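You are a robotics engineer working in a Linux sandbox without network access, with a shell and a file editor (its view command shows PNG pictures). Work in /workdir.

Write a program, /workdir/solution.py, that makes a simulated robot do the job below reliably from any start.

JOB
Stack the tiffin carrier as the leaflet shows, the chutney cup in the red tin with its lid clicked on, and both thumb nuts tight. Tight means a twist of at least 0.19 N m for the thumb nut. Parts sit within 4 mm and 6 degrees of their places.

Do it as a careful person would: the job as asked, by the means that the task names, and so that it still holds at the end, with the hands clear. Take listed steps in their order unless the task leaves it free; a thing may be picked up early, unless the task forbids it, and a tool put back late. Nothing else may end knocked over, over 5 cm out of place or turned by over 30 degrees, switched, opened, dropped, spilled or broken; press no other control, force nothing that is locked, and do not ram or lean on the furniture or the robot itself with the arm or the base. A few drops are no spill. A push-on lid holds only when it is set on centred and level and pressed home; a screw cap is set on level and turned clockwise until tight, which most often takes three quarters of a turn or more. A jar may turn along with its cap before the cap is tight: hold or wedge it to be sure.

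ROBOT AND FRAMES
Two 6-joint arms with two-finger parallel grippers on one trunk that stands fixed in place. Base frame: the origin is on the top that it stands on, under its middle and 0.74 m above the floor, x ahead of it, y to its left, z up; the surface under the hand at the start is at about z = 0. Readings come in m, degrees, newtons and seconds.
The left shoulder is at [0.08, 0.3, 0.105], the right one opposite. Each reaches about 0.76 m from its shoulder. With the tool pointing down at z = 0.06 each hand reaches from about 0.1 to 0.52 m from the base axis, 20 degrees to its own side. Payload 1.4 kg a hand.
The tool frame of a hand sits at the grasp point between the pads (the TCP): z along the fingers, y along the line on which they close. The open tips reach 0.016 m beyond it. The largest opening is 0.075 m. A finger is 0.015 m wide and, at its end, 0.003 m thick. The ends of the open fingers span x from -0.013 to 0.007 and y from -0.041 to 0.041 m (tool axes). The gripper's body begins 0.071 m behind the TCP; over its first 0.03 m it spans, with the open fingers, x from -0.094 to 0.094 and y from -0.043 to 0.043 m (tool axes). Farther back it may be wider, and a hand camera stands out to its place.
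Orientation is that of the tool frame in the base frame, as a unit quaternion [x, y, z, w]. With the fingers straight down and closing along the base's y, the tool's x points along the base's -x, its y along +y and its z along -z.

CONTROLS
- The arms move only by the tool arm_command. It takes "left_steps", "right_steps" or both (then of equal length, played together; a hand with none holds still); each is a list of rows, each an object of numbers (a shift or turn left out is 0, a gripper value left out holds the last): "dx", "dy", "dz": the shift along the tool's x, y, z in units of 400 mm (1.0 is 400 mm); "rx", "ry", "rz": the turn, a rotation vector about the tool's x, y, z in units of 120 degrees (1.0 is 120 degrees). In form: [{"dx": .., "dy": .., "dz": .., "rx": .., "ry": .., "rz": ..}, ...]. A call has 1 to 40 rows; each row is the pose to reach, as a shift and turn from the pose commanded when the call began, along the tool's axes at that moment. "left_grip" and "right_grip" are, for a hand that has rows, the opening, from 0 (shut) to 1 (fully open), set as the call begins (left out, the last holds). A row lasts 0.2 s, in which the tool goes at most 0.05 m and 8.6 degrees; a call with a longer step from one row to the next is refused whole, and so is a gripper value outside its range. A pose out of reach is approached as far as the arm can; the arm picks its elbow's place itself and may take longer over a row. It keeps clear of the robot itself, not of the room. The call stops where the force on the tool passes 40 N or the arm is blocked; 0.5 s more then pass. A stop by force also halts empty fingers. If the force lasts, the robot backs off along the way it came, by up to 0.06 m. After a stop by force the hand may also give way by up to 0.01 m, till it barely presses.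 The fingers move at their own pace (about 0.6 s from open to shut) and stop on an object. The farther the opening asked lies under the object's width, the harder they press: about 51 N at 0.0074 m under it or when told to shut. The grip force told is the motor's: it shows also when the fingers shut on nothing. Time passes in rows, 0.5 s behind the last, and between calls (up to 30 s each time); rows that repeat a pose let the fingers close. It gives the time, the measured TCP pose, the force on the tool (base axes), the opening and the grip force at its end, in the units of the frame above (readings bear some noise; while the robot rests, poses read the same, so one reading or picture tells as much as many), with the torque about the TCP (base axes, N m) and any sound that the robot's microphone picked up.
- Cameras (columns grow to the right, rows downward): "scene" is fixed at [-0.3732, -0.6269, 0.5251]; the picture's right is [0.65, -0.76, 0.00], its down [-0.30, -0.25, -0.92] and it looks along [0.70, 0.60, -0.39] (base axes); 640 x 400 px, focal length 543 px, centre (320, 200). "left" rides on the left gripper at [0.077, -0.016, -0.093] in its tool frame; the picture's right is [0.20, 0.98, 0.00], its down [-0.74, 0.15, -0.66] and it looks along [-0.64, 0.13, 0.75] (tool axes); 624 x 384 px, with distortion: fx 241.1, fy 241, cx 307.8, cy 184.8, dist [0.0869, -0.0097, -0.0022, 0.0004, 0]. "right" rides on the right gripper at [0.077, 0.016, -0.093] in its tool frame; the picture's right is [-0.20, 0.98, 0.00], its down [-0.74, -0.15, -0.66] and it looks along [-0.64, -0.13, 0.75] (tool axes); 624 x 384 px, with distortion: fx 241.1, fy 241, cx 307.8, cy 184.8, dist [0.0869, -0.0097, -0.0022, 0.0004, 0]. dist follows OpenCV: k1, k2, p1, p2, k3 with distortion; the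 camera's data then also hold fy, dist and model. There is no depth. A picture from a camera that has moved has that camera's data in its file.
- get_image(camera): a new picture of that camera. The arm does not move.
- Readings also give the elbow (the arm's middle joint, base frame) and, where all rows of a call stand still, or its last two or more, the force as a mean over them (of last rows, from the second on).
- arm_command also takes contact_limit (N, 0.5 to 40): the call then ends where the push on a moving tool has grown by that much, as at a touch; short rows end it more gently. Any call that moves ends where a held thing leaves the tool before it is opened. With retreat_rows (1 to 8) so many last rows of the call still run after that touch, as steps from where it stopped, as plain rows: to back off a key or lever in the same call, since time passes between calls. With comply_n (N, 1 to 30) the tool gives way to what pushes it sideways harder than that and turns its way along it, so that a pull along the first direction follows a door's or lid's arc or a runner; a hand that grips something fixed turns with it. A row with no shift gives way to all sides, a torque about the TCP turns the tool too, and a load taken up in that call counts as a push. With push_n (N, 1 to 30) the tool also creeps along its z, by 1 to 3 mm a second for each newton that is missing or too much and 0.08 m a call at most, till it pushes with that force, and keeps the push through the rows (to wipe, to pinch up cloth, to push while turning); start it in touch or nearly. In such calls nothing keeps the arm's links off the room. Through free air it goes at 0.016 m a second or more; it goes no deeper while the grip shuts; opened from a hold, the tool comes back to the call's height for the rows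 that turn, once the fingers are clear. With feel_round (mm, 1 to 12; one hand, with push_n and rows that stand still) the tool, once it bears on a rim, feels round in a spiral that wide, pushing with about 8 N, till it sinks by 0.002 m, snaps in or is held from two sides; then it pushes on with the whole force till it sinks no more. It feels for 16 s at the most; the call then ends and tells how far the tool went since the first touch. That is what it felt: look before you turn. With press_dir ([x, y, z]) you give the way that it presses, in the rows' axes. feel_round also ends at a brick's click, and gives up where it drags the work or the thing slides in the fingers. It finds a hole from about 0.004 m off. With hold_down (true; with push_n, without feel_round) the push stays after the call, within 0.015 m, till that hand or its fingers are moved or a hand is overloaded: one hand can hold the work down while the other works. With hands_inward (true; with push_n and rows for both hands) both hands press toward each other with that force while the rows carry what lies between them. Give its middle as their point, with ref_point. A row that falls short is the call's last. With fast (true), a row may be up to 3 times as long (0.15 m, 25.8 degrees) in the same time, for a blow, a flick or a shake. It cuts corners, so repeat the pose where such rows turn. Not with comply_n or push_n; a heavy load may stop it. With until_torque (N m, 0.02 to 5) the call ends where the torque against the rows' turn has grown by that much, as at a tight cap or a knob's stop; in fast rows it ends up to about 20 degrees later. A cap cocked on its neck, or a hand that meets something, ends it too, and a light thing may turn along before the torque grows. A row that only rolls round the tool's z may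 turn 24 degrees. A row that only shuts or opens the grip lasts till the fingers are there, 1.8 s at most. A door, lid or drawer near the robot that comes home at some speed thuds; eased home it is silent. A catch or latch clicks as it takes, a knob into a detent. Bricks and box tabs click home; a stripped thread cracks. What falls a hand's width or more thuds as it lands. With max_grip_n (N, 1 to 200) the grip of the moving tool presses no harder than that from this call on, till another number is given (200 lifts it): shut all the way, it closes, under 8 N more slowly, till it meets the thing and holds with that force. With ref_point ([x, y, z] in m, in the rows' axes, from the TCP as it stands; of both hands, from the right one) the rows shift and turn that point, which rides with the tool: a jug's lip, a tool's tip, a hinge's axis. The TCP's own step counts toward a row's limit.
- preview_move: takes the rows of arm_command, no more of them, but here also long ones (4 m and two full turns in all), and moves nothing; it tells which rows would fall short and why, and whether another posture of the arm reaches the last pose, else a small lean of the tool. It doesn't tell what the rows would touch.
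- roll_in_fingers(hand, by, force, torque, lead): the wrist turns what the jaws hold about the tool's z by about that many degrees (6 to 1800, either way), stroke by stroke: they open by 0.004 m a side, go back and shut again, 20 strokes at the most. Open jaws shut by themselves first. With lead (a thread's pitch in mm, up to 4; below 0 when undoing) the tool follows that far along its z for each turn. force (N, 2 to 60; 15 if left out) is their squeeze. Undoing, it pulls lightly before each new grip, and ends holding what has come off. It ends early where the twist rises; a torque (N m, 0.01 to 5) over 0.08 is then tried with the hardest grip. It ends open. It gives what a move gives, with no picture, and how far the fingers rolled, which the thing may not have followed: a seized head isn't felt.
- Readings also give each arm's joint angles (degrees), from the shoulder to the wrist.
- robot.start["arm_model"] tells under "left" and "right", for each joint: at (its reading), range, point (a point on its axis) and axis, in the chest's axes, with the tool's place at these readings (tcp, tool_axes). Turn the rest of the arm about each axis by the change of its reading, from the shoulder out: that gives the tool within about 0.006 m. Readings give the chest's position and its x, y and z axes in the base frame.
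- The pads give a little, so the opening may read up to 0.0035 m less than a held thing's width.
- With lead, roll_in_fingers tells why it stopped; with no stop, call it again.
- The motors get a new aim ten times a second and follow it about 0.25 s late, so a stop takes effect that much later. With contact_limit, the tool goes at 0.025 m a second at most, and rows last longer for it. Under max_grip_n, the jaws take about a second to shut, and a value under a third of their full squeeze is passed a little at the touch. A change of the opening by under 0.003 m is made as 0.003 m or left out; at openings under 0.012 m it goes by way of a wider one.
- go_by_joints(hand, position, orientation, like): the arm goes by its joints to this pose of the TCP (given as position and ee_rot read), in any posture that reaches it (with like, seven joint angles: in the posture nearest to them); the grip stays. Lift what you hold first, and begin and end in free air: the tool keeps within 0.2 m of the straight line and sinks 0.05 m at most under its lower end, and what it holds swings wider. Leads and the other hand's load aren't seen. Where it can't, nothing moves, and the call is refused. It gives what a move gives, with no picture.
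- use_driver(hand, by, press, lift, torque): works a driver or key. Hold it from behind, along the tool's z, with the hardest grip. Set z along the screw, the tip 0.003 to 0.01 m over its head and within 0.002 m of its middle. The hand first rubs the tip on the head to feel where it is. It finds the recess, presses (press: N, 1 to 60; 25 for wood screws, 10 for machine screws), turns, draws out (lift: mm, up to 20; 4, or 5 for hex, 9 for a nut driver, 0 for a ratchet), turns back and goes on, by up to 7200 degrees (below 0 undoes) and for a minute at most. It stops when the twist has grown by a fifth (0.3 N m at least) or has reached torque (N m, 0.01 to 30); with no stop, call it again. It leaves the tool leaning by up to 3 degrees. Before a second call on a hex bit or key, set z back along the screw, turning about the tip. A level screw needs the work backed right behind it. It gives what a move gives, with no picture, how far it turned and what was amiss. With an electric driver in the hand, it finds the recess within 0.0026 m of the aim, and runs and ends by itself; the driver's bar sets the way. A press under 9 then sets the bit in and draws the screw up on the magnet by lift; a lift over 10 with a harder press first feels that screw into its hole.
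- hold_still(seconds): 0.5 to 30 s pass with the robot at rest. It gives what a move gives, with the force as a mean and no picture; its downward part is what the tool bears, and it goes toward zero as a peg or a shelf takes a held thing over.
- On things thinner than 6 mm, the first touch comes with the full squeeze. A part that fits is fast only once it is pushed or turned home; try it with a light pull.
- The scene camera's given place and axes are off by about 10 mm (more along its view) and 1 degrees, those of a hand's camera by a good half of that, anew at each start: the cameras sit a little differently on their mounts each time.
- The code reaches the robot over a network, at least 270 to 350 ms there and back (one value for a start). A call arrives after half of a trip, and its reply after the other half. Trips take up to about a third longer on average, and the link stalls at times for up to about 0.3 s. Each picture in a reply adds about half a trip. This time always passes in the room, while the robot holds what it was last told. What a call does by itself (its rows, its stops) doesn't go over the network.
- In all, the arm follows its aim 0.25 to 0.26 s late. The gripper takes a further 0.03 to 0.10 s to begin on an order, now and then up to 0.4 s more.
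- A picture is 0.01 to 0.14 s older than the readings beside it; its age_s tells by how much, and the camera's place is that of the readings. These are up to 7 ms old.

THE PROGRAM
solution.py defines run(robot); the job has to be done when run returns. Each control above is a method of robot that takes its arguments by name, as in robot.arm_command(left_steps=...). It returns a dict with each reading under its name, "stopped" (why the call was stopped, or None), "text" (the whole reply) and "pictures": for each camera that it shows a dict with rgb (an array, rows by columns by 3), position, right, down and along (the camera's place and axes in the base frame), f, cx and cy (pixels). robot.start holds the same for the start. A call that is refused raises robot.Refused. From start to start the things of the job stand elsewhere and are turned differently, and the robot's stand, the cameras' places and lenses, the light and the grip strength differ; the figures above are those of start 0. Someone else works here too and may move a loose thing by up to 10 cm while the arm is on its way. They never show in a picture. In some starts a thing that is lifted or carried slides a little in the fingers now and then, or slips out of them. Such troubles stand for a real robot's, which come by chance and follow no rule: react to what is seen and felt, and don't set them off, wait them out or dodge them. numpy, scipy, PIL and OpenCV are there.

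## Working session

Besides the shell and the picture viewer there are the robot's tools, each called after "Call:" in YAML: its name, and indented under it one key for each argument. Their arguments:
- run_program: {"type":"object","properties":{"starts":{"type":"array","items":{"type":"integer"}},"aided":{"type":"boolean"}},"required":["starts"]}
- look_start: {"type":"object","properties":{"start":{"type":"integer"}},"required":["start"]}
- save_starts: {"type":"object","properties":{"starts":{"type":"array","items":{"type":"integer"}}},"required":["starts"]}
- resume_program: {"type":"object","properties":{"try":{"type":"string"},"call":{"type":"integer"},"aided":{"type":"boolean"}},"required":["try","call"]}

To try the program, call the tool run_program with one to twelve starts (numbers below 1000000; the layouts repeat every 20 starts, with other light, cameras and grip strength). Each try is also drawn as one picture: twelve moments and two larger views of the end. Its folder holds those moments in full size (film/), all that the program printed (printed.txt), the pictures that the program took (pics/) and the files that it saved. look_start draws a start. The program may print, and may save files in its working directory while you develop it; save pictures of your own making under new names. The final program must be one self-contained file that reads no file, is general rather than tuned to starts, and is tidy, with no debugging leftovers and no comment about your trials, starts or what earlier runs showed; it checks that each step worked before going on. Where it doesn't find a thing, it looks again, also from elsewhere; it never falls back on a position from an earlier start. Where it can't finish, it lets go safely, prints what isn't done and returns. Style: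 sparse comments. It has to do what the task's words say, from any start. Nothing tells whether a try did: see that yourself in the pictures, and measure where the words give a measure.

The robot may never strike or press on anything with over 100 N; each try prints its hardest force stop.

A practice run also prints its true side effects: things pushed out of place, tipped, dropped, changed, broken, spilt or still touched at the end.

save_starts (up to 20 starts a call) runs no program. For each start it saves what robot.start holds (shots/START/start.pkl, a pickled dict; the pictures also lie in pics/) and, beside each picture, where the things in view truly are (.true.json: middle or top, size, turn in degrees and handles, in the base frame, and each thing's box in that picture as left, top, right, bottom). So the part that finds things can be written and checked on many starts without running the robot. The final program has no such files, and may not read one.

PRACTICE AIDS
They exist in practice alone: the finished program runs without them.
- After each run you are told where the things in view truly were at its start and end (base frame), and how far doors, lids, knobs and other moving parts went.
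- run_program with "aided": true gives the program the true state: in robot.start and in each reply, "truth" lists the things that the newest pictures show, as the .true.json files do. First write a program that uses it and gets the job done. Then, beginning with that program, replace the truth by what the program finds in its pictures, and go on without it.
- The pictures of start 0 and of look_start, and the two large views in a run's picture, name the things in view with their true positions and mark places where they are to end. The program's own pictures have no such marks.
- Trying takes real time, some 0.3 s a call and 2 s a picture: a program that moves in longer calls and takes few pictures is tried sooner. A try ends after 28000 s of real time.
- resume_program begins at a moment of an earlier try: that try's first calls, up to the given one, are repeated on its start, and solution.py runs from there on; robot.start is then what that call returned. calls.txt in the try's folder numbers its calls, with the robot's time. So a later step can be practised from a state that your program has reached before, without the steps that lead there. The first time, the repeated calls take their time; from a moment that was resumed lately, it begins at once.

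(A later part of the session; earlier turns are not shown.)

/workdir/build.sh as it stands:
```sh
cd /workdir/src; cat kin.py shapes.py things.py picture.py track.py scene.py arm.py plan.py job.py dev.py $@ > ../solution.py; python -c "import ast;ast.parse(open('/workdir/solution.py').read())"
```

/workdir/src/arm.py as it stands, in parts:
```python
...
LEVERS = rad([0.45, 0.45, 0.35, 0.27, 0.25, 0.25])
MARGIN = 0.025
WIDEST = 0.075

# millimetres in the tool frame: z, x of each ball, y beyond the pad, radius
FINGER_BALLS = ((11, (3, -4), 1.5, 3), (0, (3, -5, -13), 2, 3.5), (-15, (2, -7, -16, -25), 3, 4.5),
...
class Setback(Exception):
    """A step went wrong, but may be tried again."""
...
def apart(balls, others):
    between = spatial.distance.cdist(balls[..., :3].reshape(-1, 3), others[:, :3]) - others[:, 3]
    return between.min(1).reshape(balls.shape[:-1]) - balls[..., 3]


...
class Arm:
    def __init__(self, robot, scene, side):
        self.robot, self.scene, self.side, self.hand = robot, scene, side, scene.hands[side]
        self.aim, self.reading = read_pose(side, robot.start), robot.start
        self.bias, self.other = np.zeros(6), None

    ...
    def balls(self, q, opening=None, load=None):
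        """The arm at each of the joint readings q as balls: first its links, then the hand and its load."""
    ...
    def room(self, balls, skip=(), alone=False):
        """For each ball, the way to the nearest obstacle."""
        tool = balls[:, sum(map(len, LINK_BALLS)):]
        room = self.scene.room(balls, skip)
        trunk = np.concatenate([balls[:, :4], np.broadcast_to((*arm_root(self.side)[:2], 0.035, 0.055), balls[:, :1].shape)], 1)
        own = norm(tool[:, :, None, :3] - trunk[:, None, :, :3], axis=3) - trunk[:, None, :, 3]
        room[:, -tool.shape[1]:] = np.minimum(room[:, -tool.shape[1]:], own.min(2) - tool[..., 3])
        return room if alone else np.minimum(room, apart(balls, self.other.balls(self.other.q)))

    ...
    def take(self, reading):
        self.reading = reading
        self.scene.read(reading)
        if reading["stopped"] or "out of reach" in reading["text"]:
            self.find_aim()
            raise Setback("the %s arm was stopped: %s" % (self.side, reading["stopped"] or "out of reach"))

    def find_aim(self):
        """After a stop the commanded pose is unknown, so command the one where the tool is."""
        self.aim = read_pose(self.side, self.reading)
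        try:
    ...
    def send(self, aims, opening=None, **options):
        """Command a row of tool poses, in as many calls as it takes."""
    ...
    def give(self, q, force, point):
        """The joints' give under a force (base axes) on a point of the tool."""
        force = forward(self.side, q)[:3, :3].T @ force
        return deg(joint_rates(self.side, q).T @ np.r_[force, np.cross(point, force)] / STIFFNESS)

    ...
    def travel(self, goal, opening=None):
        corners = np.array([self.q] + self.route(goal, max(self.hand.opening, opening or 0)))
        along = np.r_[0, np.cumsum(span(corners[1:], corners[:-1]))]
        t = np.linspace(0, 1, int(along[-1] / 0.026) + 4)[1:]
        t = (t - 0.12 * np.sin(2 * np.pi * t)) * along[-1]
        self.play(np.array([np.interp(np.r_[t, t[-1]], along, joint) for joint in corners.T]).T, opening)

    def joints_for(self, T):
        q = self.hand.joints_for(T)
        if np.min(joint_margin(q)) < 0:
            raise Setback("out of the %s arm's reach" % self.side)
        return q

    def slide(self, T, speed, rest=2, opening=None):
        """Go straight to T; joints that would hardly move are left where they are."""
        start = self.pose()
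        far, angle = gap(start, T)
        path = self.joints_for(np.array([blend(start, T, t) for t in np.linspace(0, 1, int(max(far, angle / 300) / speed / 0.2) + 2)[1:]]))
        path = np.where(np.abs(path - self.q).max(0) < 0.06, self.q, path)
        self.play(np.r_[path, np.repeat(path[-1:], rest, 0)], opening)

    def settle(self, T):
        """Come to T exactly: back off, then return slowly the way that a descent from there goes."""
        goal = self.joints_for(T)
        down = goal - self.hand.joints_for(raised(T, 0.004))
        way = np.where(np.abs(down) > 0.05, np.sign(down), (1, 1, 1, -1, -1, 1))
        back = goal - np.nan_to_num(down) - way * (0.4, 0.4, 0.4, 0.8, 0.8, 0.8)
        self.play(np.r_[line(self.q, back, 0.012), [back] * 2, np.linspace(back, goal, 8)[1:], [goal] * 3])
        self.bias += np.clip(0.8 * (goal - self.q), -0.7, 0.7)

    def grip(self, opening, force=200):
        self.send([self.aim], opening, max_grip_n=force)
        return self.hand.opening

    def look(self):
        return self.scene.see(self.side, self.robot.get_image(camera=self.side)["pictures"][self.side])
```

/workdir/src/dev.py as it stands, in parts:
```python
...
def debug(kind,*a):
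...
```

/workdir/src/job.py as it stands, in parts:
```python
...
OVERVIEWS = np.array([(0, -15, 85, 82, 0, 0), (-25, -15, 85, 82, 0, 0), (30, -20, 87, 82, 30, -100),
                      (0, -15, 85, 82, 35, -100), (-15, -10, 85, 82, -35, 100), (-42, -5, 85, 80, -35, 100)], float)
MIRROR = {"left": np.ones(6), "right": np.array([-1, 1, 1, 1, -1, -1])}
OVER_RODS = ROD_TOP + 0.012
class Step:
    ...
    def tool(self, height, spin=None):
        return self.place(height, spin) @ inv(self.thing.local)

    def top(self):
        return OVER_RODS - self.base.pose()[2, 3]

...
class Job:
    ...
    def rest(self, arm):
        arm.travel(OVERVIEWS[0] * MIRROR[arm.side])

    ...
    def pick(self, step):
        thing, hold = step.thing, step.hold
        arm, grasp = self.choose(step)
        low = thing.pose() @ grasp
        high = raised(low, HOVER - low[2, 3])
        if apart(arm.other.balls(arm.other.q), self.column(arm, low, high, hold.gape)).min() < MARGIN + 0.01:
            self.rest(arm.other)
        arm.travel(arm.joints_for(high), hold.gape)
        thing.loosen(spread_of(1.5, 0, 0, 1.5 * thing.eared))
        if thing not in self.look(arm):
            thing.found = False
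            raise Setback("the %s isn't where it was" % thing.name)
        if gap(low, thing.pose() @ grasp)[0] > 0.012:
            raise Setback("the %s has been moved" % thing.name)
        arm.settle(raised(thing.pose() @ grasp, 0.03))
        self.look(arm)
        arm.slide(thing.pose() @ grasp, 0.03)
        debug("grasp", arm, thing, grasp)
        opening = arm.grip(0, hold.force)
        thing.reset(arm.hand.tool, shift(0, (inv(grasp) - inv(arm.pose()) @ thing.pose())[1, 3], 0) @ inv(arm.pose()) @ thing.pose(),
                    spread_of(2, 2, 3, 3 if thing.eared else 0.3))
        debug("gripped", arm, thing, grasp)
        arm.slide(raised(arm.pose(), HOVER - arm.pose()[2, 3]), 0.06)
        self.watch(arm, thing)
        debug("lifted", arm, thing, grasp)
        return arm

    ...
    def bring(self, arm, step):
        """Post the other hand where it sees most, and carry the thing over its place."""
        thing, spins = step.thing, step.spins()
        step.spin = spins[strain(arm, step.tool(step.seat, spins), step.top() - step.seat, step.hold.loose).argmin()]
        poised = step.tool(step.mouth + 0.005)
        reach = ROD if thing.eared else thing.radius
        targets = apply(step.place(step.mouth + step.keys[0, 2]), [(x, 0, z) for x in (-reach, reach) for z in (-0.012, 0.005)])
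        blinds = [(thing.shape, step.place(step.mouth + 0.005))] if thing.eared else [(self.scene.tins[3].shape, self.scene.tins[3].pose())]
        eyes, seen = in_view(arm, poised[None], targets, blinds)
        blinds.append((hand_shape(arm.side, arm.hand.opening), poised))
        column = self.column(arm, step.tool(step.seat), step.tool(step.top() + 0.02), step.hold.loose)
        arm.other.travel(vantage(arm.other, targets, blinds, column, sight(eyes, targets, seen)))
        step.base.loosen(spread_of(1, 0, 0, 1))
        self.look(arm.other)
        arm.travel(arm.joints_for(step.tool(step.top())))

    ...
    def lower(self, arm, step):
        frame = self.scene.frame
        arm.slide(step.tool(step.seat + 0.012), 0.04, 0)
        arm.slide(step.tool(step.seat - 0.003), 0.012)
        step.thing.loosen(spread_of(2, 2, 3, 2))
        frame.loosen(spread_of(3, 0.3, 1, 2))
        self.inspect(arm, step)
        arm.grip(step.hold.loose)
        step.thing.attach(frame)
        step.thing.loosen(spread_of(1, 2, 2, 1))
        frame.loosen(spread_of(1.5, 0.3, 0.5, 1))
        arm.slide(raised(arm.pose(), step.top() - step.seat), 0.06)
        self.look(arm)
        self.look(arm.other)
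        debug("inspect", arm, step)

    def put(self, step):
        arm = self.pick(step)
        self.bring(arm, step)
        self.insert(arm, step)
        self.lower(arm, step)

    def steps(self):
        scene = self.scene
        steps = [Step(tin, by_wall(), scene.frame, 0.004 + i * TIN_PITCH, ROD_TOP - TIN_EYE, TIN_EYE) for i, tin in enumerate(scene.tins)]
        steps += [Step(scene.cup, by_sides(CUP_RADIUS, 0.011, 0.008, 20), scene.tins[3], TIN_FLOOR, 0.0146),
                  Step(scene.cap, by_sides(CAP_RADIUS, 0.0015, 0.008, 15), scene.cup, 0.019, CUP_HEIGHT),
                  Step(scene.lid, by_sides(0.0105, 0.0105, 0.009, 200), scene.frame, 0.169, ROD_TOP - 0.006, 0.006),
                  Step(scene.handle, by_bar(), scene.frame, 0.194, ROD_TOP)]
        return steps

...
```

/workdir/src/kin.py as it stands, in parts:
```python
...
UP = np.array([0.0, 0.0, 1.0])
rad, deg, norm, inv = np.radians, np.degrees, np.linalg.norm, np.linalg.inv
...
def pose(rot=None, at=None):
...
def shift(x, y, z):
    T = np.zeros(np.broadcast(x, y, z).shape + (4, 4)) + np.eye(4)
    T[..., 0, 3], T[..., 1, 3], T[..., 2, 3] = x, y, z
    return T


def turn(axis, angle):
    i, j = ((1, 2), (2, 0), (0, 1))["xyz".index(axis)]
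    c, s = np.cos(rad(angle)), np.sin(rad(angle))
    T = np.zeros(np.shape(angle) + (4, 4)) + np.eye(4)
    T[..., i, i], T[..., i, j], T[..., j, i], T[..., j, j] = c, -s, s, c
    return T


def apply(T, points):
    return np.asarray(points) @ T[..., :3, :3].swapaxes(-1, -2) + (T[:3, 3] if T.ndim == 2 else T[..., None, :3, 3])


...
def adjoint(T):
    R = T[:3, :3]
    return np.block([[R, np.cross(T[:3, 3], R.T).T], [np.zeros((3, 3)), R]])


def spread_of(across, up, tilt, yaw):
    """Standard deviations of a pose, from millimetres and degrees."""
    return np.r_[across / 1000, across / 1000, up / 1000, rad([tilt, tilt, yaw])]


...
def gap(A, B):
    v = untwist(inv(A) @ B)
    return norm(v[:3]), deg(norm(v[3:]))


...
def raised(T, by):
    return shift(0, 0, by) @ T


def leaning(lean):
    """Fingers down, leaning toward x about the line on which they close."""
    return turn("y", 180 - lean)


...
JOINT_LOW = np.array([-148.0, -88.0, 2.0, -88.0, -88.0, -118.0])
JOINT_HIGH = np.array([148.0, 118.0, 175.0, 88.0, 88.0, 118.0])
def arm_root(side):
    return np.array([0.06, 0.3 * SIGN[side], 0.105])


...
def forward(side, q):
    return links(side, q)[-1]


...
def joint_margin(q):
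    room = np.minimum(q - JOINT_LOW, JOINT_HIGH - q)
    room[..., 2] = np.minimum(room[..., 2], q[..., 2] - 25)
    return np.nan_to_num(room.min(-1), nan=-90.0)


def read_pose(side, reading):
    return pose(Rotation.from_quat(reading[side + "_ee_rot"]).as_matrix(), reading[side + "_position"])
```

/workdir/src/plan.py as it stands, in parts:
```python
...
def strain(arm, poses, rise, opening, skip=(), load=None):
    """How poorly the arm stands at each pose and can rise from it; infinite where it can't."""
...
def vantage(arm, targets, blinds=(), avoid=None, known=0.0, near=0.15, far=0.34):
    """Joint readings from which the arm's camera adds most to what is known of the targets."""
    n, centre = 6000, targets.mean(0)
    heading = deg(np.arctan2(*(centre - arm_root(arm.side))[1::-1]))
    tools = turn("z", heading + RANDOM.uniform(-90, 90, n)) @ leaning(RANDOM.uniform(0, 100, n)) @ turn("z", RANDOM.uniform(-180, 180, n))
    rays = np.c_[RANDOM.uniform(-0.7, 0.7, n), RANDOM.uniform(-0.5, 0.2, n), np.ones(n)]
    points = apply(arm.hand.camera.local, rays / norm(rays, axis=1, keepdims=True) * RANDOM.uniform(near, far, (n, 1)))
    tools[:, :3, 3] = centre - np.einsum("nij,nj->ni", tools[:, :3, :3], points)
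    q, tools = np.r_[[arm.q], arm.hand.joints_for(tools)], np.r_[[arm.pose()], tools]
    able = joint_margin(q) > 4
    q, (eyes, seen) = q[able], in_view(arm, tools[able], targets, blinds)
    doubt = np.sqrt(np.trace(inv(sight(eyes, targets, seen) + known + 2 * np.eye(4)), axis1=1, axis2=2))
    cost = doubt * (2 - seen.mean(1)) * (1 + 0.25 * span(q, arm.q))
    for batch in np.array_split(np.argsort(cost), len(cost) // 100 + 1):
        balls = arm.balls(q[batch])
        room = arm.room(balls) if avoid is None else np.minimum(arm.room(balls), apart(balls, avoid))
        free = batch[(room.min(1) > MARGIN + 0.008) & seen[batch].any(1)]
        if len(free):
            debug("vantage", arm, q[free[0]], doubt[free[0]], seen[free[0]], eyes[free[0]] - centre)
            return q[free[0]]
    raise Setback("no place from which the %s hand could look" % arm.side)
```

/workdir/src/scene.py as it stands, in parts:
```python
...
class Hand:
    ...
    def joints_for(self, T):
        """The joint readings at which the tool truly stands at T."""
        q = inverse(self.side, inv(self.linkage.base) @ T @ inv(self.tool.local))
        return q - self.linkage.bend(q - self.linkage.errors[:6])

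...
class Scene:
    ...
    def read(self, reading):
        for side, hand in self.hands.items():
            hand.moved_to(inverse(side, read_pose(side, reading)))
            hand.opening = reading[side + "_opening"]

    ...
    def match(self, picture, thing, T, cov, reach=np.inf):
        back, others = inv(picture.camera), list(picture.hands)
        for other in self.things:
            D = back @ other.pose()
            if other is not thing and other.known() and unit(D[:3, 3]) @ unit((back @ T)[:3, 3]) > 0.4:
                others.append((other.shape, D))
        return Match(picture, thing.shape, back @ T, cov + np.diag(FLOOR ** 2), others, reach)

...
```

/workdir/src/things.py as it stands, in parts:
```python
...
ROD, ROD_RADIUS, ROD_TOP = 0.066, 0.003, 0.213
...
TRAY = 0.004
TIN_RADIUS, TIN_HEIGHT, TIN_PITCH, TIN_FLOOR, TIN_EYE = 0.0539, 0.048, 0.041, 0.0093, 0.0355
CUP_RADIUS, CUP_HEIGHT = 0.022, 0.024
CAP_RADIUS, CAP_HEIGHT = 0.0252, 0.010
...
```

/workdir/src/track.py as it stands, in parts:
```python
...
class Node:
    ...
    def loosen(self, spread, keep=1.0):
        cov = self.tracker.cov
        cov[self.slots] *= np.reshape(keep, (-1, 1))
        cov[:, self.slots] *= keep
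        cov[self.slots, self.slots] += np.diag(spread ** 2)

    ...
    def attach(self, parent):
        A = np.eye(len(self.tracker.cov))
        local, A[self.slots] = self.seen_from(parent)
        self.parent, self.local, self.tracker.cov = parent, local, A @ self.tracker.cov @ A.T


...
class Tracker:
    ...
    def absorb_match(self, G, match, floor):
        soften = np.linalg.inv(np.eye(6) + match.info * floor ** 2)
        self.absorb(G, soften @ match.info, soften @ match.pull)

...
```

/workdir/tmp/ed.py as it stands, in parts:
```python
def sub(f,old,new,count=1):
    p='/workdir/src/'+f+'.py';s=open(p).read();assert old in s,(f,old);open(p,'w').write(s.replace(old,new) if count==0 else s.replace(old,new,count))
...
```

```bash
cd /workdir; cat src/picture.py src/track.py; cat tmp/ed.py tmp/v.py
```

```text
# ---------------------------------------------------------------- pictures

BINS = 8
WORTH = 20
RANDOM = np.random.default_rng(0)


def camera_pose(data):
    return pose(Rotation.from_matrix(np.c_[data["right"], data["down"], data["along"]]).as_matrix(), data["position"])


def bin_of(normals):
    return np.round(np.arctan2(normals[:, 1], normals[:, 0]) / np.pi * BINS).astype(int) % BINS


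class Edges:
    """The edges of an image, by direction."""

    def __init__(self, tone, grain=None):
        self.slope = [cv2.Scharr(tone, cv2.CV_32F, dx, 1 - dx, scale=1 / 32) for dx in (1, 0)]
        self.grain = grain or max(0.35, float(np.median(np.sqrt((self.slope[0] ** 2).sum(2)))))
        gx, gy = self.slope
        xx, xy, yy = (gx * gx).sum(2), (gx * gy).sum(2), (gy * gy).sum(2)
        self.ridges, self.maps = [], {}
        for a in np.arange(BINS) * np.pi / BINS:
            c, s = float(np.cos(a)), float(np.sin(a))
            power = np.maximum(3.5 * (c * c * xx + 2 * c * s * xy + s * s * yy) - 2.5 * (xx + yy), 0)
            crest = power > 0.6 * cv2.dilate(power, np.ones((3, 3), np.uint8))
            self.ridges.append((100 * self.belief(np.sqrt(power)) * crest).astype(np.uint8))

    def belief(self, strength):
        return strength ** 2 / (strength ** 2 + (4 * self.grain) ** 2)

    def near(self, reach):
        """For each direction, how much likelier (%) than by chance an edge lies within reach of each pixel."""
        if reach not in self.maps:
            layers = []
            for ridge in self.ridges:
                wide = cv2.dilate(ridge, np.ones((reach | 1,) * 2, np.uint8)).astype(np.float32)
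                wide = cv2.GaussianBlur(wide, (0, 0), 0.2 + 0.35 * reach)
                layers.append(wide - 0.8 * cv2.blur(wide, (4 * reach + 13,) * 2))
            self.maps[reach] = np.array(layers).astype(np.int8)
            self.maps[reach][:, (0, -1)] = self.maps[reach][:, :, (0, -1)] = 0
        return self.maps[reach]

    def support(self, pixels, normals, reach):
        maps = self.near(reach)
        u, v = (np.clip(pixels[..., i] + 0.5, 0, maps.shape[2 - i] - 1).astype(np.int32) for i in (0, 1))
        return maps[bin_of(normals), v, u] / np.float32(100)

    def offsets(self, pixels, normals, spread):
        """For each point, the way along its normal to the likeliest edge, and the trust in that edge."""
        reach = int(np.ceil(2.5 * spread)) + 2
        steps = np.arange(-reach, reach + 0.1, 0.5)
        gx, gy = (sample(g, pixels[:, None] + steps[:, None] * normals[:, None]) for g in self.slope)
        nx, ny = (normals[:, None, i:i + 1].astype(np.float32) for i in (0, 1))
        s = np.sqrt(np.maximum(((gx * nx + gy * ny) ** 2 - 1.5 * (gy * nx - gx * ny) ** 2).sum(2), 0))
        s = ndimage.gaussian_filter1d(s, 0.8, axis=1)
        a, b, c = s[:, :-2], s[:, 1:-1], s[:, 2:]
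        peak = (b > a) & (b >= c)
        at = steps[1:-1] + np.where(peak, 0.25 * (a - c) / np.minimum(a - 2 * b + c, -1e-6), 0)
        vote = peak * self.belief(b) * (b / (s.max(1, keepdims=True) + 1e-6)) ** 0.5 * np.exp(-0.5 * (at / spread) ** 2)
        best = np.arange(len(vote)), vote.argmax(1)
        return at[best], vote[best]


def sample(image, pixels):
    pixels = pixels.astype(np.float32)
    return cv2.remap(image, pixels[..., 0], pixels[..., 1], cv2.INTER_LINEAR, borderMode=cv2.BORDER_REPLICATE)


class Lens:
    def __init__(self, data):
        self.size = np.array(np.shape(data["rgb"])[1::-1])
        self.focal = float(data["f"]), float(data.get("fy", data["f"]))
        self.centre = float(data["cx"]), float(data["cy"])
        self.dist = [float(k) for k in data.get("dist", np.zeros(5))]

    def project(self, points):
        z = np.maximum(points[..., 2], 1e-3)
        x, y = np.clip(points[..., 0] / z, -2.2, 2.2), np.clip(points[..., 1] / z, -2.2, 2.2)
        k1, k2, p1, p2, k3 = self.dist
        r = x * x + y * y
        radial = 1 + r * (k1 + r * (k2 + r * k3))
        u = x * radial + 2 * p1 * x * y + p2 * (r + 2 * x * x)
        v = y * radial + p1 * (r + 2 * y * y) + 2 * p2 * x * y
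        return np.stack([u * self.focal[0] + self.centre[0], v * self.focal[1] + self.centre[1]], -1)

    def shows(self, points, border=4):
        pixels = self.project(points)
        return (points[..., 2] > 0.015) & ((pixels > border) & (pixels < self.size - 1 - border)).all(-1)


class Picture(Lens):
    def __init__(self, data):
        super().__init__(data)
        self.rgb = cv2.GaussianBlur(np.asarray(data["rgb"], np.float32), (0, 0), 0.7)
        self.tone = 60 * np.log1p(self.rgb / 40)
        self.edges = Edges(self.tone)
        self.blinded = cv2.erode((self.rgb.min(2) > 245).astype(np.uint8), np.ones((7, 7), np.uint8))

    def visible(self, points, shape, C, others):
        """Which points of a shape at C (camera frame) are in plain view."""
        seen = self.shows(apply(C, points))
        u, v = self.project(apply(C, points[seen])).astype(int).T
        seen[seen] = self.blinded[v, u] == 0
        if shape.hides_itself:
            seen[seen] = ~shape.hides(points[seen], inv(C)[:3, 3])
        for other, D in others:
            seen[seen] = ~other.hides(apply(inv(D) @ C, points[seen]), inv(D)[:3, 3], 0.001)
        return seen

    def trace(self, shape, C, others, beyond=0.0):
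        """The shape's visible edge points, with their normals in the picture and their weights."""
        points, tangents, weights = shape.outline(inv(C)[:3, 3])
        seen = norm(points[:, :2], axis=1) >= beyond
        seen[seen] = self.visible(points[seen], shape, C, others)
        points = points[seen]
        along = self.project(apply(C, points + tangents[seen])) - self.project(apply(C, points))
        length = norm(along, axis=1) + 1e-9
        return points, np.c_[-along[:, 1], along[:, 0]] / length[:, None], weights[seen] * np.minimum(length / 4, 1)

    def motion(self, points, normals, C):
        """How far the points move along their normals as C is twisted."""
        pixels = self.project(apply(C, points))
        J = np.stack([((self.project(apply(C, points + e * 1e-5)) - pixels) * normals).sum(1) for e in np.eye(3)], 1) / 1e-5
        return pixels, np.c_[J, np.cross(points, J)]

    def colour_match(self, shape, C, others):
        spots = shape.spots[self.visible(shape.spots, shape, C, others)]
        if len(spots) < 4:
            return 0.0
        colours = sample(self.rgb, self.project(apply(C, spots))[None])
        if shape.tinted:
            colours = np.average(colours, 1, np.ptp(colours[0], axis=1) ** 2 + 1)[None].astype(np.float32)
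        hue, saturation, value = cv2.cvtColor(colours, cv2.COLOR_RGB2HSV)[0].T
        first, last, least, most = COLOURS[shape.colour]
        least = least * np.interp(value, (225, 255), (1, 0.5))
        return float(np.mean(((hue - first) % 360 < last - first) & (saturation >= least) & (saturation <= most)))

    def plan_view(self, z):
        """The edges of the plane at height z, seen from above on the table's grid."""
        points = apply(inv(self.camera), np.dstack([GRID, np.full(GRID.shape[:2], z)])).astype(np.float32)
        usable = self.shows(points) & (norm(points, axis=2) < 0.62)
        return Edges(sample(self.tone, self.project(points)), self.edges.grain).near(3) * usable


CELL = 0.002
GRID = np.dstack(np.meshgrid(np.arange(0.0, 0.68, CELL), np.arange(-0.76, 0.76, CELL)))


class Match:
    """A shape fitted to a picture, starting at C, whose twist has the covariance cov."""

    def __init__(self, picture, shape, C, cov, others, reach=np.inf):
        self.picture, self.shape, self.start, self.others = picture, shape, C, others
        self.twist, self.amount, self.quality, self.contrast, self.colour, self.surprise = np.zeros(6), 0, 0, 0, 0, 0
        self.prior = np.linalg.inv(cov)
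        if self.retrace() and self.search(np.linalg.cholesky(cov), reach):
            self.refine()

    def pose(self):
        return self.start @ twist(self.twist)

    def evidence(self):
        return (self.contrast - 0.36) * np.sqrt(self.amount) * (self.amount > 8)

    def retrace(self):
        self.points, self.normals, self.weights = self.picture.trace(self.shape, self.pose(), self.others)
        self.amount = self.weights.sum()
        return self.amount > 4

    def search(self, root, reach):
        """Random search that narrows down from coarse edge maps to fine ones."""
        J = self.picture.motion(self.points, self.normals, self.start)[1] @ root
        power, axes = np.linalg.eigh(J.T @ (J * self.weights[:, None]) / self.amount)
        pixels, root = np.sqrt(np.maximum(power, 1e-9)), root @ axes
        spread, best = np.minimum(1.3, reach / pixels), np.zeros((1, 6))
        for level in (12, 6, 3, 1):
            volume = np.prod(np.maximum(1, 3 * spread * pixels / level))
            if level > 1 and np.prod(np.maximum(1, 6 * spread * pixels / level)) < 800:
                continue
            count, every = int(np.clip(40 * volume, 300, 2500)), len(self.points) // 150 + 1
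            tries = np.r_[best, best[RANDOM.integers(len(best), size=count)] + RANDOM.normal(size=(count, 6)) * spread]
            change, points = tries @ root.T, self.points[::every]
            R = self.start[:3, :3] @ Rotation.from_rotvec(change[:, 3:]).as_matrix()
            moved = (points @ R.transpose(0, 2, 1) + apply(self.start, change[:, :3])[:, None]).astype(np.float32)
            support = self.picture.edges.support(self.picture.project(moved), self.normals[::every], level)
            best = tries[np.argsort((tries ** 2).sum(1) - every * support @ self.weights[::every])[:20]]
            self.twist, spread = root @ best[0], np.minimum(np.minimum(spread, 0.6), 0.4 * level / pixels)
            if not self.retrace():
                return False
        return True

    def refine(self):
        for spread in (2.0, 1.5, 1.2, 1.0, 1.0):
            pixels, J = self.picture.motion(self.points, self.normals, self.pose())
            offset, trust = self.picture.edges.offsets(pixels, self.normals, spread)
            weighted = J * (trust * self.weights / (1 + trust @ self.weights / WORTH))[:, None]
            self.info = weighted.T @ J
            self.pull = weighted.T @ offset + self.info @ self.twist
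            self.twist = np.linalg.solve(self.info + self.prior, self.pull)
            if spread == 1.5 and not self.retrace():
                return
        self.quality = float(trust @ self.weights / self.amount)
        self.contrast = float(self.picture.edges.support(pixels, self.normals, 3) @ self.weights / self.amount)
        self.surprise = float(self.twist @ self.prior @ self.twist)
        if self.shape.colour:
            self.colour = self.picture.colour_match(self.shape, self.pose(), self.others)


# ---------------------------------------------------------------- tracking

class Node:
    """An estimated pose; local is relative to the parent, or to the base if there is none."""

    def __init__(self, tracker, parent, local, spread):
        self.tracker, self.parent, self.local = tracker, parent, local
        self.slots = tracker.enrol(self, spread)

    def pose(self):
        return self.parent.pose() @ self.local if self.parent else self.local

    def jacobian(self):
        G = np.eye(len(self.tracker.cov))[self.slots]
        return G + adjoint(inv(self.local)) @ self.parent.jacobian() if self.parent else G

    def correct(self, step):
        self.local = self.local @ twist(step)

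    def seen_from(self, other):
        if other is None:
            return self.pose(), self.jacobian()
        C = inv(other.pose()) @ self.pose()
        return C, self.jacobian() - adjoint(inv(C)) @ other.jacobian()

    def loosen(self, spread, keep=1.0):
        cov = self.tracker.cov
        cov[self.slots] *= np.reshape(keep, (-1, 1))
        cov[:, self.slots] *= keep
        cov[self.slots, self.slots] += np.diag(spread ** 2)

    def reset(self, parent, local, spread):
        self.parent, self.local = parent, local
        self.loosen(spread, keep=0.0)

    def attach(self, parent):
        A = np.eye(len(self.tracker.cov))
        local, A[self.slots] = self.seen_from(parent)
        self.parent, self.local, self.tracker.cov = parent, local, A @ self.tracker.cov @ A.T


class Linkage(Node):
    """The true pose of a tool: read joint angles plus their errors, and the sag of the joints."""

    def __init__(self, tracker, side, q):
        self.tracker, self.side, self.q, self.first = tracker, side, q, q
        self.errors = np.array([0, -1.25, 0.8, 0.2, 0, 0, 0, 0, 0.0008, 0.1, 0.6])
        self.slots = tracker.enrol(self, np.array([0.45, 0.45, 0.45, 2.4, 1.7, 2.4, 0.0013, 0.0013, 0.0013, 0.05, 0.15]))
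        self.correct(0)

    def bend(self, q):
        chain, torque = links(self.side, q), np.zeros(q.shape)
        masses = zip(chain, ((0, 0, 0.13), (-0.03, 0, 0.12), (0, 0, 0.05), (0, 0, 0.06)), (15, 10, 4.4, 8.8))
        for i, (link, middle, weight) in enumerate(masses):
            for j in range(i + 1):
                arm, axis = link @ (*middle, 1) - chain[j][..., 3], chain[j][..., int(j < 3)]
                torque[..., j + 1] += weight * (arm[..., 0] * axis[..., 1] - arm[..., 1] * axis[..., 0])
        return self.errors[:6] + torque * self.errors[[9, 9, 9, 10, 10, 10]]

    def correct(self, step):
        self.errors = self.errors + step
        moved = forward(self.side, self.first + self.bend(self.first)) - forward(self.side, self.first)
        self.base = shift(*(self.errors[6:9] - moved[:3, 3]))
        self.move_to(self.q)

    def move_to(self, q):
        self.q, self.true, self.slopes = q, self.base @ forward(self.side, q + self.bend(q)), None

    def pose(self):
        return self.true

    def jacobian(self):
        if self.slopes is None:
            back, slopes = inv(self.true), np.zeros((6, len(self.tracker.cov)))
            for i, step in enumerate(np.eye(len(self.errors)) * 1e-5):
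                self.correct(step)
                slopes[:, self.slots.start + i] = untwist(back @ self.true) / 1e-5
                self.errors = self.errors - step
            self.correct(0)
            self.slopes = slopes
        return self.slopes


class Tracker:
    """One Kalman filter over the errors of both arms and cameras and the poses of all things."""

    def __init__(self):
        self.cov, self.nodes = np.zeros((0, 0)), []

    def enrol(self, node, spread):
        self.nodes.append(node)
        self.cov = np.diag(np.r_[np.diag(self.cov), spread ** 2])
        return slice(len(self.cov) - len(spread), len(self.cov))

    def absorb(self, G, info, pull):
        link = self.cov @ G.T
        gain = link @ np.linalg.inv(np.eye(len(G)) + info @ G @ link)
        self.cov = self.cov - gain @ info @ link.T
        self.cov = (self.cov + self.cov.T) / 2
        for node in self.nodes:
            node.correct(gain[node.slots] @ pull)

    def absorb_match(self, G, match, floor):
        soften = np.linalg.inv(np.eye(6) + match.info * floor ** 2)
        self.absorb(G, soften @ match.info, soften @ match.pull)

    def assume(self, node, other, local, spread):
        """Take in that node lies at local in the frame of other."""
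        C, G = node.seen_from(other)
        self.absorb(G, np.diag(spread ** -2), untwist(inv(C) @ local) / spread ** 2)
def sub(f,old,new,count=1):
    p='/workdir/src/'+f+'.py';s=open(p).read();assert old in s,(f,old);open(p,'w').write(s.replace(old,new) if count==0 else s.replace(old,new,count))
def between(f,a,b,new):
    p='/workdir/src/'+f+'.py';s=open(p).read();i=s.index(a);j=s.index(b,i+1) if b else len(s);open(p,'w').write(s[:i]+new+s[j:])
# v.py run start calls [scale] [cols] [nodots]
exec(open('tmp/lib.py').read())
n,s=int(sys.argv[1]),int(sys.argv[2]);calls=list(eval(sys.argv[3]+','));sc=float(sys.argv[4]) if len(sys.argv)>4 else 1.5;cols=int(sys.argv[5]) if len(sys.argv)>5 else 2
L=load(n,s);D=pickle.load(open(rundir(n,s)+'/dots.pkl','rb'));ims=[]
for c in calls:
    for cam,p in (L[c][2].get('pictures') or {}).items():
        im=big(cv2.imdecode(p['rgb'],1),sc,.75)
        if len(sys.argv)<7:
          for k,(name,uv,q,a,su) in enumerate(D.get(c,[])):
            ok=q>=.45 and su<30
            dots(im,uv.astype(float),(255,0,255) if ok else (255,60,0),sc,0.2)
            cv2.putText(im,f'{name[:9]} q{q:.2f} n{a:.0f} s{su:.0f}',(4,im.shape[0]-6-13*k),0,.42,(255,255,0),1,cv2.LINE_AA)
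        cv2.putText(im,f'{c} {cam}',(4,14),0,.5,(0,255,255),1,cv2.LINE_AA);ims.append(im)
sheet(ims,cols)
```

View /workdir/start0/pics/000_scene.png

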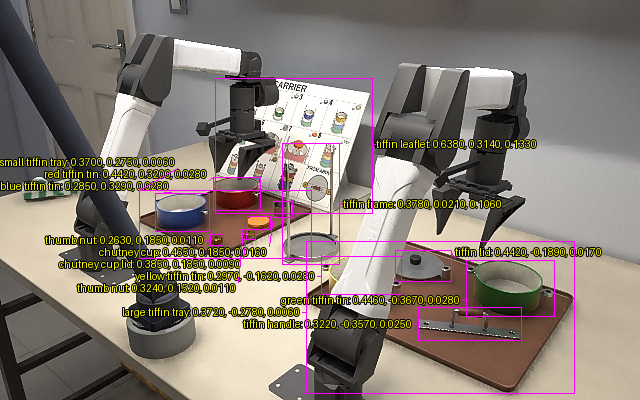

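```bash
cd /workdir; cat > tmp/e1.py <<'EOF'
exec(open('tmp/ed.py').read())
sub('things','0.0539, 0.048, 0.041, 0.0093','0.0539, 0.048, 0.042, 0.0093')
sub('track','''    def absorb_match(self, G, match, floor):
        soften = np.linalg.inv(np.eye(6) + match.info * floor ** 2)
''','''    def absorb_match(self, G, match, floor):
        """No match is trusted beyond floor, a spread about the middle of its points."""
        root = adjoint(shift(*np.average(match.points, 0, match.weights))) * floor
        soften = inv(np.eye(6) + match.info @ root @ root.T)
''')
sub('arm','''        return room if alone else np.minimum(room, apart(balls, self.other.balls(self.other.q)))''',
'''        return room if alone else np.minimum(room, apart(balls, self.other.balls(self.other.q)) - BERTH)''')
sub('arm','MARGIN = 0.025\n','MARGIN, BERTH = 0.025, 0.02  # room kept round a travelling arm, and more of it between the arms\n')
sub('arm','''        if reading["stopped"] or "out of reach" in reading["text"]:
            self.find_aim()
            raise Setback("the %s arm was stopped: %s" % (self.side, reading["stopped"] or "out of reach"))
''','''        if reading["stopped"] or "out of reach" in reading["text"]:
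            far, angle = gap(self.aim, read_pose(self.side, reading))
            debug("short", self.side, far, angle, reading["text"][:400])
            self.find_aim()
            if reading["stopped"] or far > 0.025 or angle > 8:
                raise Setback("the %s arm was stopped: %s" % (self.side, reading["stopped"] or "out of reach"))
''')
sub('arm','''        if np.min(joint_margin(q)) < 0:
            raise Setback("out of the %s arm's reach" % self.side)
        return q
''','''        if np.min(joint_margin(q)) < -1:
            raise Setback("out of the %s arm's reach" % self.side)
        return np.clip(q, JOINT_LOW, JOINT_HIGH)
''')
sub('arm','np.clip(0.8 * (goal - self.q), -0.7, 0.7)','np.clip(0.7 * (goal - self.q), -0.7, 0.7)')
sub('plan','apart(balls, avoid))','apart(balls, avoid) - BERTH)')
sub('job','step.tool(step.top() + 0.02), step.hold.loose','step.tool(step.top()), step.hold.loose')
sub('job','arm.travel(OVERVIEWS[0] * MIRROR[arm.side])','arm.travel(REST * MIRROR[arm.side])')
sub('job','MIRROR = {','REST = np.array([40, -25, 85, 82, 0, 0.0])\nMIRROR = {')
sub('job','< MARGIN + 0.01:','< MARGIN + BERTH + 0.01:')
sub('job','0.004 + i * TIN_PITCH','0.005 + i * TIN_PITCH')
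sub('job','scene.frame, 0.169, ROD_TOP','scene.frame, 0.173, ROD_TOP')
sub('job','scene.frame, 0.194, ROD_TOP','scene.frame, 0.198, ROD_TOP')
EOF
python tmp/e1.py; sh build.sh; cat tmp/lib.py | head -40; ls runs | tail -5; cat runs/012_start5/calls.txt | sed -n 150,165p | cut -c1-200
```

```text
import pickle,cv2,numpy as np,glob,sys
np.set_printoptions(precision=4,suppress=True,linewidth=200)
def rundir(n):
    return glob.glob(f'/workdir/runs/{int(n):03d}_*')[0]
def load(n):
    return pickle.load(open(rundir(n)+'/log.pkl','rb'))
def pics(n):
    out=[];last=None
    for i,(name,k,r,note) in enumerate(load(n)):
        if 'left_position' in r:last=r
        for c,p in (r.get('pictures') or {}).items():
            p=dict(p)
            if p['rgb'].ndim<3:p['rgb']=cv2.imdecode(p['rgb'],1)
            p.update(cam=c,call=i,reading=last,truth=r.get('truth'),note=note);out.append(p)
    return out
def sheet(ims,cols,path='/workdir/tmp/a.png',scale=1):
    h=max(i.shape[0] for i in ims);w=max(i.shape[1] for i in ims)
    S=np.zeros((h*((len(ims)+cols-1)//cols),w*cols,3),np.uint8)
    for k,i in enumerate(ims):S[k//cols*h:k//cols*h+i.shape[0],k%cols*w:k%cols*w+i.shape[1]]=i
    if scale!=1:S=cv2.resize(S,None,fx=scale,fy=scale,interpolation=cv2.INTER_CUBIC if scale>1 else cv2.INTER_AREA)
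    cv2.imwrite(path,S[:,:,::-1])
def use(*names):
    for n in names: exec(compile(open(f'/workdir/src/{n}.py').read(),f'/workdir/src/{n}.py','exec'),globals())
def rundir(n,s=None):
    return sorted(glob.glob(f'/workdir/runs/{int(n):03d}_start'+('*' if s is None else str(s))))[0]
def starts(n):
    return sorted(int(d.split('start')[-1]) for d in glob.glob(f'/workdir/runs/{int(n):03d}_start*'))
def load(n,s=None):
    return pickle.load(open(rundir(n,s)+'/log.pkl','rb'))
def pics(n,s=None):
    out=[];last=None
    for i,(name,k,r,note) in enumerate(load(n,s)):
        if 'left_position' in r:last=r
        for c,p in (r.get('pictures') or {}).items():
            p=dict(p)
            if p['rgb'].ndim<3:p['rgb']=cv2.imdecode(p['rgb'],1)
            p.update(cam=c,call=i,reading=last,truth=r.get('truth'),note=note);out.append(p)
    return out
def stated(p):
    return pose(Rotation.from_matrix(np.c_[p['right'],p['down'],p['along']]).as_matrix(),p['position'])
008_start2
011_start3
011_start5
012_start3
012_start5
150 354.0 s get_image
151 355.6 s arm_command
152 359.3 s arm_command
153 359.6 s get_image
154 360.4 s get_image
155 368.8 s arm_command
156 369.2 s get_image
157 373.4 s arm_command
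158 373.7 s get_image
159 376.5 s arm_command
160 377.7 s arm_command
161 380.0 s arm_command
162 380.4 s get_image
```

```bash
cd /workdir; cat > tmp/e1.py <<'EOF'
exec(open('tmp/ed.py').read())
sub('arm','''    def grip(self, opening''','''    def press(self, force):
        """Push down with the fingertips, aiming beyond them by what the joints will give."""
        ramp = np.r_[np.linspace(0, 1, 9)[1:], 1, 1, 0.5, 0, 0]
        self.send(forward(self.side, self.q - np.outer(ramp, self.give(self.q, force * UP, FINGERTIP))))

    def grip(self, opening''')
sub('arm','WIDEST = 0.075\n','WIDEST = 0.075\nFINGERTIP = np.array([0.006, 0.0, 0.016])\n')
sub('job','''    def put(self, step):
''','''    def press_cap(self, arm, step):
        cap = self.scene.cap
        heading = deg(np.arctan2(*(cap.pose()[:3, 3] - arm_root(arm.side))[1::-1]))
        styles = turn("z", heading) @ leaning(np.arange(10, 46, 5.0)) @ shift(*-FINGERTIP)

        def touching():
            return shift(*apply(cap.pose(), (0, 0, CAP_HEIGHT))) @ styles

        best = (strain(arm, touching(), 0.05, 0.0, [cap]) + np.arange(len(styles)) * 0.2).argmin()
        arm.travel(arm.joints_for(raised(touching()[best], 0.05)), 0.0)
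        for force in (15, 25, 36):
            for _ in range(2):
                arm.settle(raised(touching()[best], 0.008))
                self.look(arm)
            arm.slide(raised(touching()[best], -0.001), 0.01)
            arm.press(force)
            debug("pressed", force, {k: v for k, v in arm.reading.items() if "sound" in k or k == "text"})
            cap.loosen(spread_of(1, 3, 2, 0))
            arm.slide(raised(arm.pose(), 0.012), 0.03)
            self.look(arm)
            self.look(arm.other)
            debug("inspect", arm, step)
            if "click" in arm.heard:
                break
        arm.slide(raised(arm.pose(), 0.045), 0.06)

    def put(self, step):
''')
sub('job','''        self.lower(arm, step)
''','''        self.lower(arm, step)
        if step.thing is self.scene.cap:
            self.press_cap(arm, step)
''')
sub('job','''        step.thing.attach(frame)
''','''        step.thing.attach(step.base)
''')
sub('arm','''        self.bias, self.other = np.zeros(6), None''','''        self.bias, self.other, self.heard = np.zeros(6), None, ""''')
sub('arm','''        self.reading = reading
        self.scene.read(reading)
''','''        self.reading, self.heard = reading, self.heard + reading["text"]
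        self.scene.read(reading)
''')
sub('job','''            arm.press(force)
''','''            arm.heard = ""
            arm.press(force)
''')
EOF
python tmp/e1.py; sh build.sh
```

```text
(no output)
```

Call:
run_program:
  starts: [5,3,0,7]
  aided: true

```text
start 5: the program ran to its end; ended at 374 s after 169 calls; force stops 0; side effects: tiffin yellow is still touched; picture: runs/013_start5/film.png
truly, at the start (base frame, m): tiffin frame middle [0.286, -0.025, 0.106], turned -11.0 degrees; green tiffin tin middle [0.395, -0.395, 0.028], turned -84.0 degrees; blue tiffin tin middle [0.226, 0.269, 0.029], turned 157.0 degrees; yellow tiffin tin middle [0.246, -0.221, 0.028], turned -91.0 degrees; red tiffin tin middle [0.392, 0.27, 0.028], turned -84.0 degrees; chutney cup middle [0.445, 0.116, 0.016], turned -10.0 degrees; tiffin lid middle [0.39, -0.217, 0.017], turned -92.0 degrees; tiffin handle middle [0.251, -0.399, 0.025], turned -80.0 degrees; chutney cup lid middle [0.343, 0.142, 0.009], turned -73.0 degrees; thumb nut middle [0.27, 0.135, 0.011], turned -90.0 degrees; thumb nut middle [0.213, 0.135, 0.011], turned -90.0 degrees; large tiffin tray middle [0.32, -0.307, 0.006], turned -88.0 degrees; small tiffin tray middle [0.32, 0.225, 0.006], turned -90.0 degrees; tiffin leaflet middle [0.586, 0.263, 0.133], turned -89.0 degrees
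truly, at the end (base frame, m): tiffin frame middle [0.288, -0.024, 0.106], turned -9.0 degrees; green tiffin tin middle [0.288, -0.024, 0.029], turned -9.0 degrees; blue tiffin tin middle [0.288, -0.024, 0.071], turned 172.0 degrees; yellow tiffin tin middle [0.243, -0.223, 0.075], turned -92.0 degrees; red tiffin tin middle [0.392, 0.27, 0.028], turned -84.0 degrees; chutney cup middle [0.445, 0.116, 0.016], turned -10.0 degrees; tiffin lid middle [0.39, -0.217, 0.017], turned -92.0 degrees; tiffin handle middle [0.251, -0.399, 0.025], turned -80.0 degrees; chutney cup lid middle [0.343, 0.142, 0.009], turned -73.0 degrees; thumb nut middle [0.27, 0.135, 0.011], turned -90.0 degrees; thumb nut middle [0.213, 0.135, 0.011], turned -90.0 degrees; large tiffin tray middle [0.32, -0.307, 0.006], turned -88.0 degrees; small tiffin tray middle [0.32, 0.225, 0.006], turned -90.0 degrees; tiffin leaflet middle [0.586, 0.263, 0.133], turned -89.0 degrees
Traceback (most recent call last):
  File "solution.py", line 1469, in put
    self.bring(arm, step)
    ~~~~~~~~~~^^^^^^^^^^^
  File "solution.py", line 1390, in bring
    column = self.column(arm, step.tool(step.seat), step.tool(step.top()), step.hold.loose)
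  File "solution.py", line 1343, in column
    return arm.balls(arm.joints_for(poses), opening).reshape(-1, 4)
                     ~~~~~~~~~~~~~~^^^^^^^
  File "solution.py", line 1129, in joints_for
    raise Setback("out of the %s arm's reach" % self.side)
<run_path>.Setback: out of the right arm's reach

start 3: the program ran to its end; ended at 263 s after 117 calls; force stops 0; side effects: tiffin green is still touched; picture: runs/013_start3/film.png
truly, at the start (base frame, m): tiffin frame middle [0.356, -0.091, 0.106], turned -85.0 degrees; green tiffin tin middle [0.445, -0.482, 0.028], turned -84.0 degrees; blue tiffin tin middle [0.296, 0.21, 0.028], turned -98.0 degrees; yellow tiffin tin middle [0.296, -0.308, 0.028], turned -91.0 degrees; red tiffin tin middle [0.439, 0.203, 0.028], turned -87.0 degrees; chutney cup middle [0.455, 0.067, 0.016], turned -93.0 degrees; tiffin lid middle [0.434, -0.275, 0.017], turned 81.0 degrees; tiffin handle middle [0.301, -0.486, 0.025], turned -80.0 degrees; chutney cup lid middle [0.375, 0.071, 0.009], turned -93.0 degrees; thumb nut middle [0.31, 0.074, 0.011], turned -93.0 degrees; thumb nut middle [0.253, 0.077, 0.011], turned -93.0 degrees; large tiffin tray middle [0.37, -0.394, 0.006], turned -88.0 degrees; small tiffin tray middle [0.365, 0.162, 0.006], turned -93.0 degrees; tiffin leaflet middle [0.64, 0.22, 0.133], turned -90.0 degrees; roti cloth middle [0.206, 0.631, 0.013], its own corners [[0.13, 0.636, 0.001], [0.206, 0.678, 0.001], [0.332, 0.682, 0.001], [0.219, 0.58, 0.001]], 30% lying open
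truly, at the end (base frame, m): tiffin frame middle [0.356, -0.091, 0.106], turned -84.0 degrees; green tiffin tin middle [0.357, -0.09, 0.204], turned -93.0 degrees; blue tiffin tin middle [0.296, 0.21, 0.028], turned -98.0 degrees; yellow tiffin tin middle [0.296, -0.308, 0.028], turned -91.0 degrees; red tiffin tin middle [0.439, 0.203, 0.028], turned -87.0 degrees; chutney cup middle [0.455, 0.067, 0.016], turned -93.0 degrees; tiffin lid middle [0.434, -0.275, 0.017], turned 81.0 degrees; tiffin handle middle [0.301, -0.486, 0.025], turned -80.0 degrees; chutney cup lid middle [0.375, 0.071, 0.009], turned -93.0 degrees; thumb nut middle [0.31, 0.074, 0.011], turned -93.0 degrees; thumb nut middle [0.253, 0.077, 0.011], turned -93.0 degrees; small tiffin tray middle [0.365, 0.162, 0.006], turned -93.0 degrees; tiffin leaflet middle [0.64, 0.22, 0.133], turned -90.0 degrees; large tiffin tray middle [0.37, -0.394, 0.006], turned -88.0 degrees
Traceback (most recent call last):
  File "solution.py", line 1565, in main
    JOB=Job(robot);JOB.run()
                   ~~~~~~~^^
  File "solution.py", line 1488, in run
    self.put(step)
    ~~~~~~~~^^^^^^
  File "solution.py", line 1470, in put
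    self.insert(arm, step)
    ~~~~~~~~~~~^^^^^^^^^^^
  File "solution.py", line 1422, in insert
    raise Setback("the %s doesn't go in" % step.thing.name)
<run_path>.Setback: the green tin doesn't go in

start 0: the program ran to its end; ended at 103 s after 33 calls; force stops 0; side effects: none; picture: runs/013_start0/film.png
truly, at the start (base frame, m): tiffin frame middle [0.378, 0.021, 0.106], turned 180.0 degrees; green tiffin tin middle [0.446, -0.367, 0.028], turned -85.0 degrees; blue tiffin tin middle [0.285, 0.329, 0.028], turned -75.0 degrees; yellow tiffin tin middle [0.297, -0.162, 0.028], turned -76.0 degrees; red tiffin tin middle [0.442, 0.32, 0.028], turned -84.0 degrees; chutney cup middle [0.465, 0.185, 0.016], turned -90.0 degrees; tiffin lid middle [0.442, -0.189, 0.017], turned -93.0 degrees; tiffin handle middle [0.322, -0.357, 0.025], turned -61.0 degrees; chutney cup lid middle [0.385, 0.185, 0.009], turned -90.0 degrees; thumb nut middle [0.324, 0.152, 0.011], turned 136.0 degrees; thumb nut middle [0.263, 0.185, 0.011], turned -90.0 degrees; small tiffin tray middle [0.37, 0.275, 0.006], turned -90.0 degrees; large tiffin tray middle [0.372, -0.278, 0.006], turned -89.0 degrees; tiffin leaflet middle [0.638, 0.314, 0.133], turned -90.0 degrees
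truly, at the end (base frame, m): tiffin frame middle [0.378, 0.021, 0.106], turned 180.0 degrees; green tiffin tin middle [0.446, -0.367, 0.028], turned -85.0 degrees; blue tiffin tin middle [0.285, 0.329, 0.028], turned -75.0 degrees; yellow tiffin tin middle [0.297, -0.162, 0.028], turned -76.0 degrees; red tiffin tin middle [0.442, 0.32, 0.028], turned -84.0 degrees; chutney cup middle [0.465, 0.185, 0.016], turned -90.0 degrees; tiffin lid middle [0.442, -0.189, 0.017], turned -93.0 degrees; tiffin handle middle [0.322, -0.357, 0.025], turned -61.0 degrees; chutney cup lid middle [0.385, 0.185, 0.009], turned -90.0 degrees; thumb nut middle [0.324, 0.152, 0.011], turned 136.0 degrees; thumb nut middle [0.263, 0.185, 0.011], turned -90.0 degrees; large tiffin tray middle [0.372, -0.278, 0.006], turned -89.0 degrees; small tiffin tray middle [0.37, 0.275, 0.006], turned -90.0 degrees; tiffin leaflet middle [0.638, 0.314, 0.133], turned -90.0 degrees
Traceback (most recent call last):
  File "solution.py", line 1488, in run
    self.put(step)
    ~~~~~~~~^^^^^^
  File "solution.py", line 1468, in put
    arm = self.pick(step)
  File "solution.py", line 1347, in pick
    arm, grasp = self.choose(step)
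                 ~~~~~~~~~~~^^^^^^
  File "solution.py", line 1338, in choose
    raise Setback("no hand can take the %s to its place" % thing.name)
<run_path>.Setback: no hand can take the green tin to its place

start 7: the program ran to its end; ended at 233 s after 85 calls; force stops 0; side effects: tiffin blue is still touched; picture: runs/013_start7/film.png
truly, at the start (base frame, m): tiffin frame middle [0.325, -0.129, 0.106], turned 149.0 degrees; green tiffin tin middle [0.392, -0.52, 0.028], turned -86.0 degrees; blue tiffin tin middle [0.248, 0.17, 0.028], turned -95.0 degrees; yellow tiffin tin middle [0.241, -0.383, 0.028], turned 78.0 degrees; red tiffin tin middle [0.392, 0.17, 0.028], turned -84.0 degrees; chutney cup middle [0.442, 0.03, 0.016], turned -26.0 degrees; tiffin lid middle [0.415, -0.351, 0.017], turned 179.0 degrees; tiffin handle middle [0.238, -0.548, 0.025], turned 137.0 degrees; chutney cup lid middle [0.335, 0.035, 0.009], turned -90.0 degrees; thumb nut middle [0.253, 0.002, 0.011], turned 100.0 degrees; thumb nut middle [0.187, 0.02, 0.011], turned -168.0 degrees; large tiffin tray middle [0.32, -0.43, 0.006], turned -90.0 degrees; small tiffin tray middle [0.32, 0.125, 0.006], turned -90.0 degrees; tiffin leaflet middle [0.594, 0.117, 0.133], turned -91.0 degrees; roti cloth middle [0.156, 0.581, 0.013], its own corners [[0.08, 0.586, 0.001], [0.156, 0.628, 0.001], [0.282, 0.632, 0.001], [0.169, 0.53, 0.001]], 30% lying open
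truly, at the end (base frame, m): tiffin frame middle [0.325, -0.129, 0.106], turned 149.0 degrees; green tiffin tin middle [0.326, -0.128, 0.029], turned -32.0 degrees; blue tiffin tin middle [0.247, 0.168, 0.094], turned -95.0 degrees; yellow tiffin tin middle [0.241, -0.383, 0.028], turned 78.0 degrees; red tiffin tin middle [0.392, 0.17, 0.028], turned -84.0 degrees; chutney cup middle [0.442, 0.03, 0.016], turned -26.0 degrees; tiffin lid middle [0.415, -0.351, 0.017], turned 179.0 degrees; tiffin handle middle [0.238, -0.548, 0.025], turned 137.0 degrees; chutney cup lid middle [0.335, 0.035, 0.009], turned -90.0 degrees; thumb nut middle [0.253, 0.002, 0.011], turned 100.0 degrees; thumb nut middle [0.187, 0.02, 0.011], turned -168.0 degrees; small tiffin tray middle [0.32, 0.125, 0.006], turned -90.0 degrees; tiffin leaflet middle [0.594, 0.117, 0.133], turned -91.0 degrees
Traceback (most recent call last):
  File "solution.py", line 1488, in run
    self.put(step)
    ~~~~~~~~^^^^^^
  File "solution.py", line 1469, in put
    self.bring(arm, step)
    ~~~~~~~~~~^^^^^^^^^^^
  File "solution.py", line 1391, in bring
    arm.other.travel(vantage(arm.other, targets, blinds, column, sight(eyes, targets, seen)))
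                     ~~~~~~~^^^^^^^^^^^^^^^^^^^^^^^^^^^^^^^^^^^^^^^^^^^^^^^^^^^^^^^^^^^^^^^^
  File "solution.py", line 1247, in vantage
    raise Setback("no place from which the %s hand could look" % arm.side)
<run_path>.Setback: no place from which the left hand could look
```

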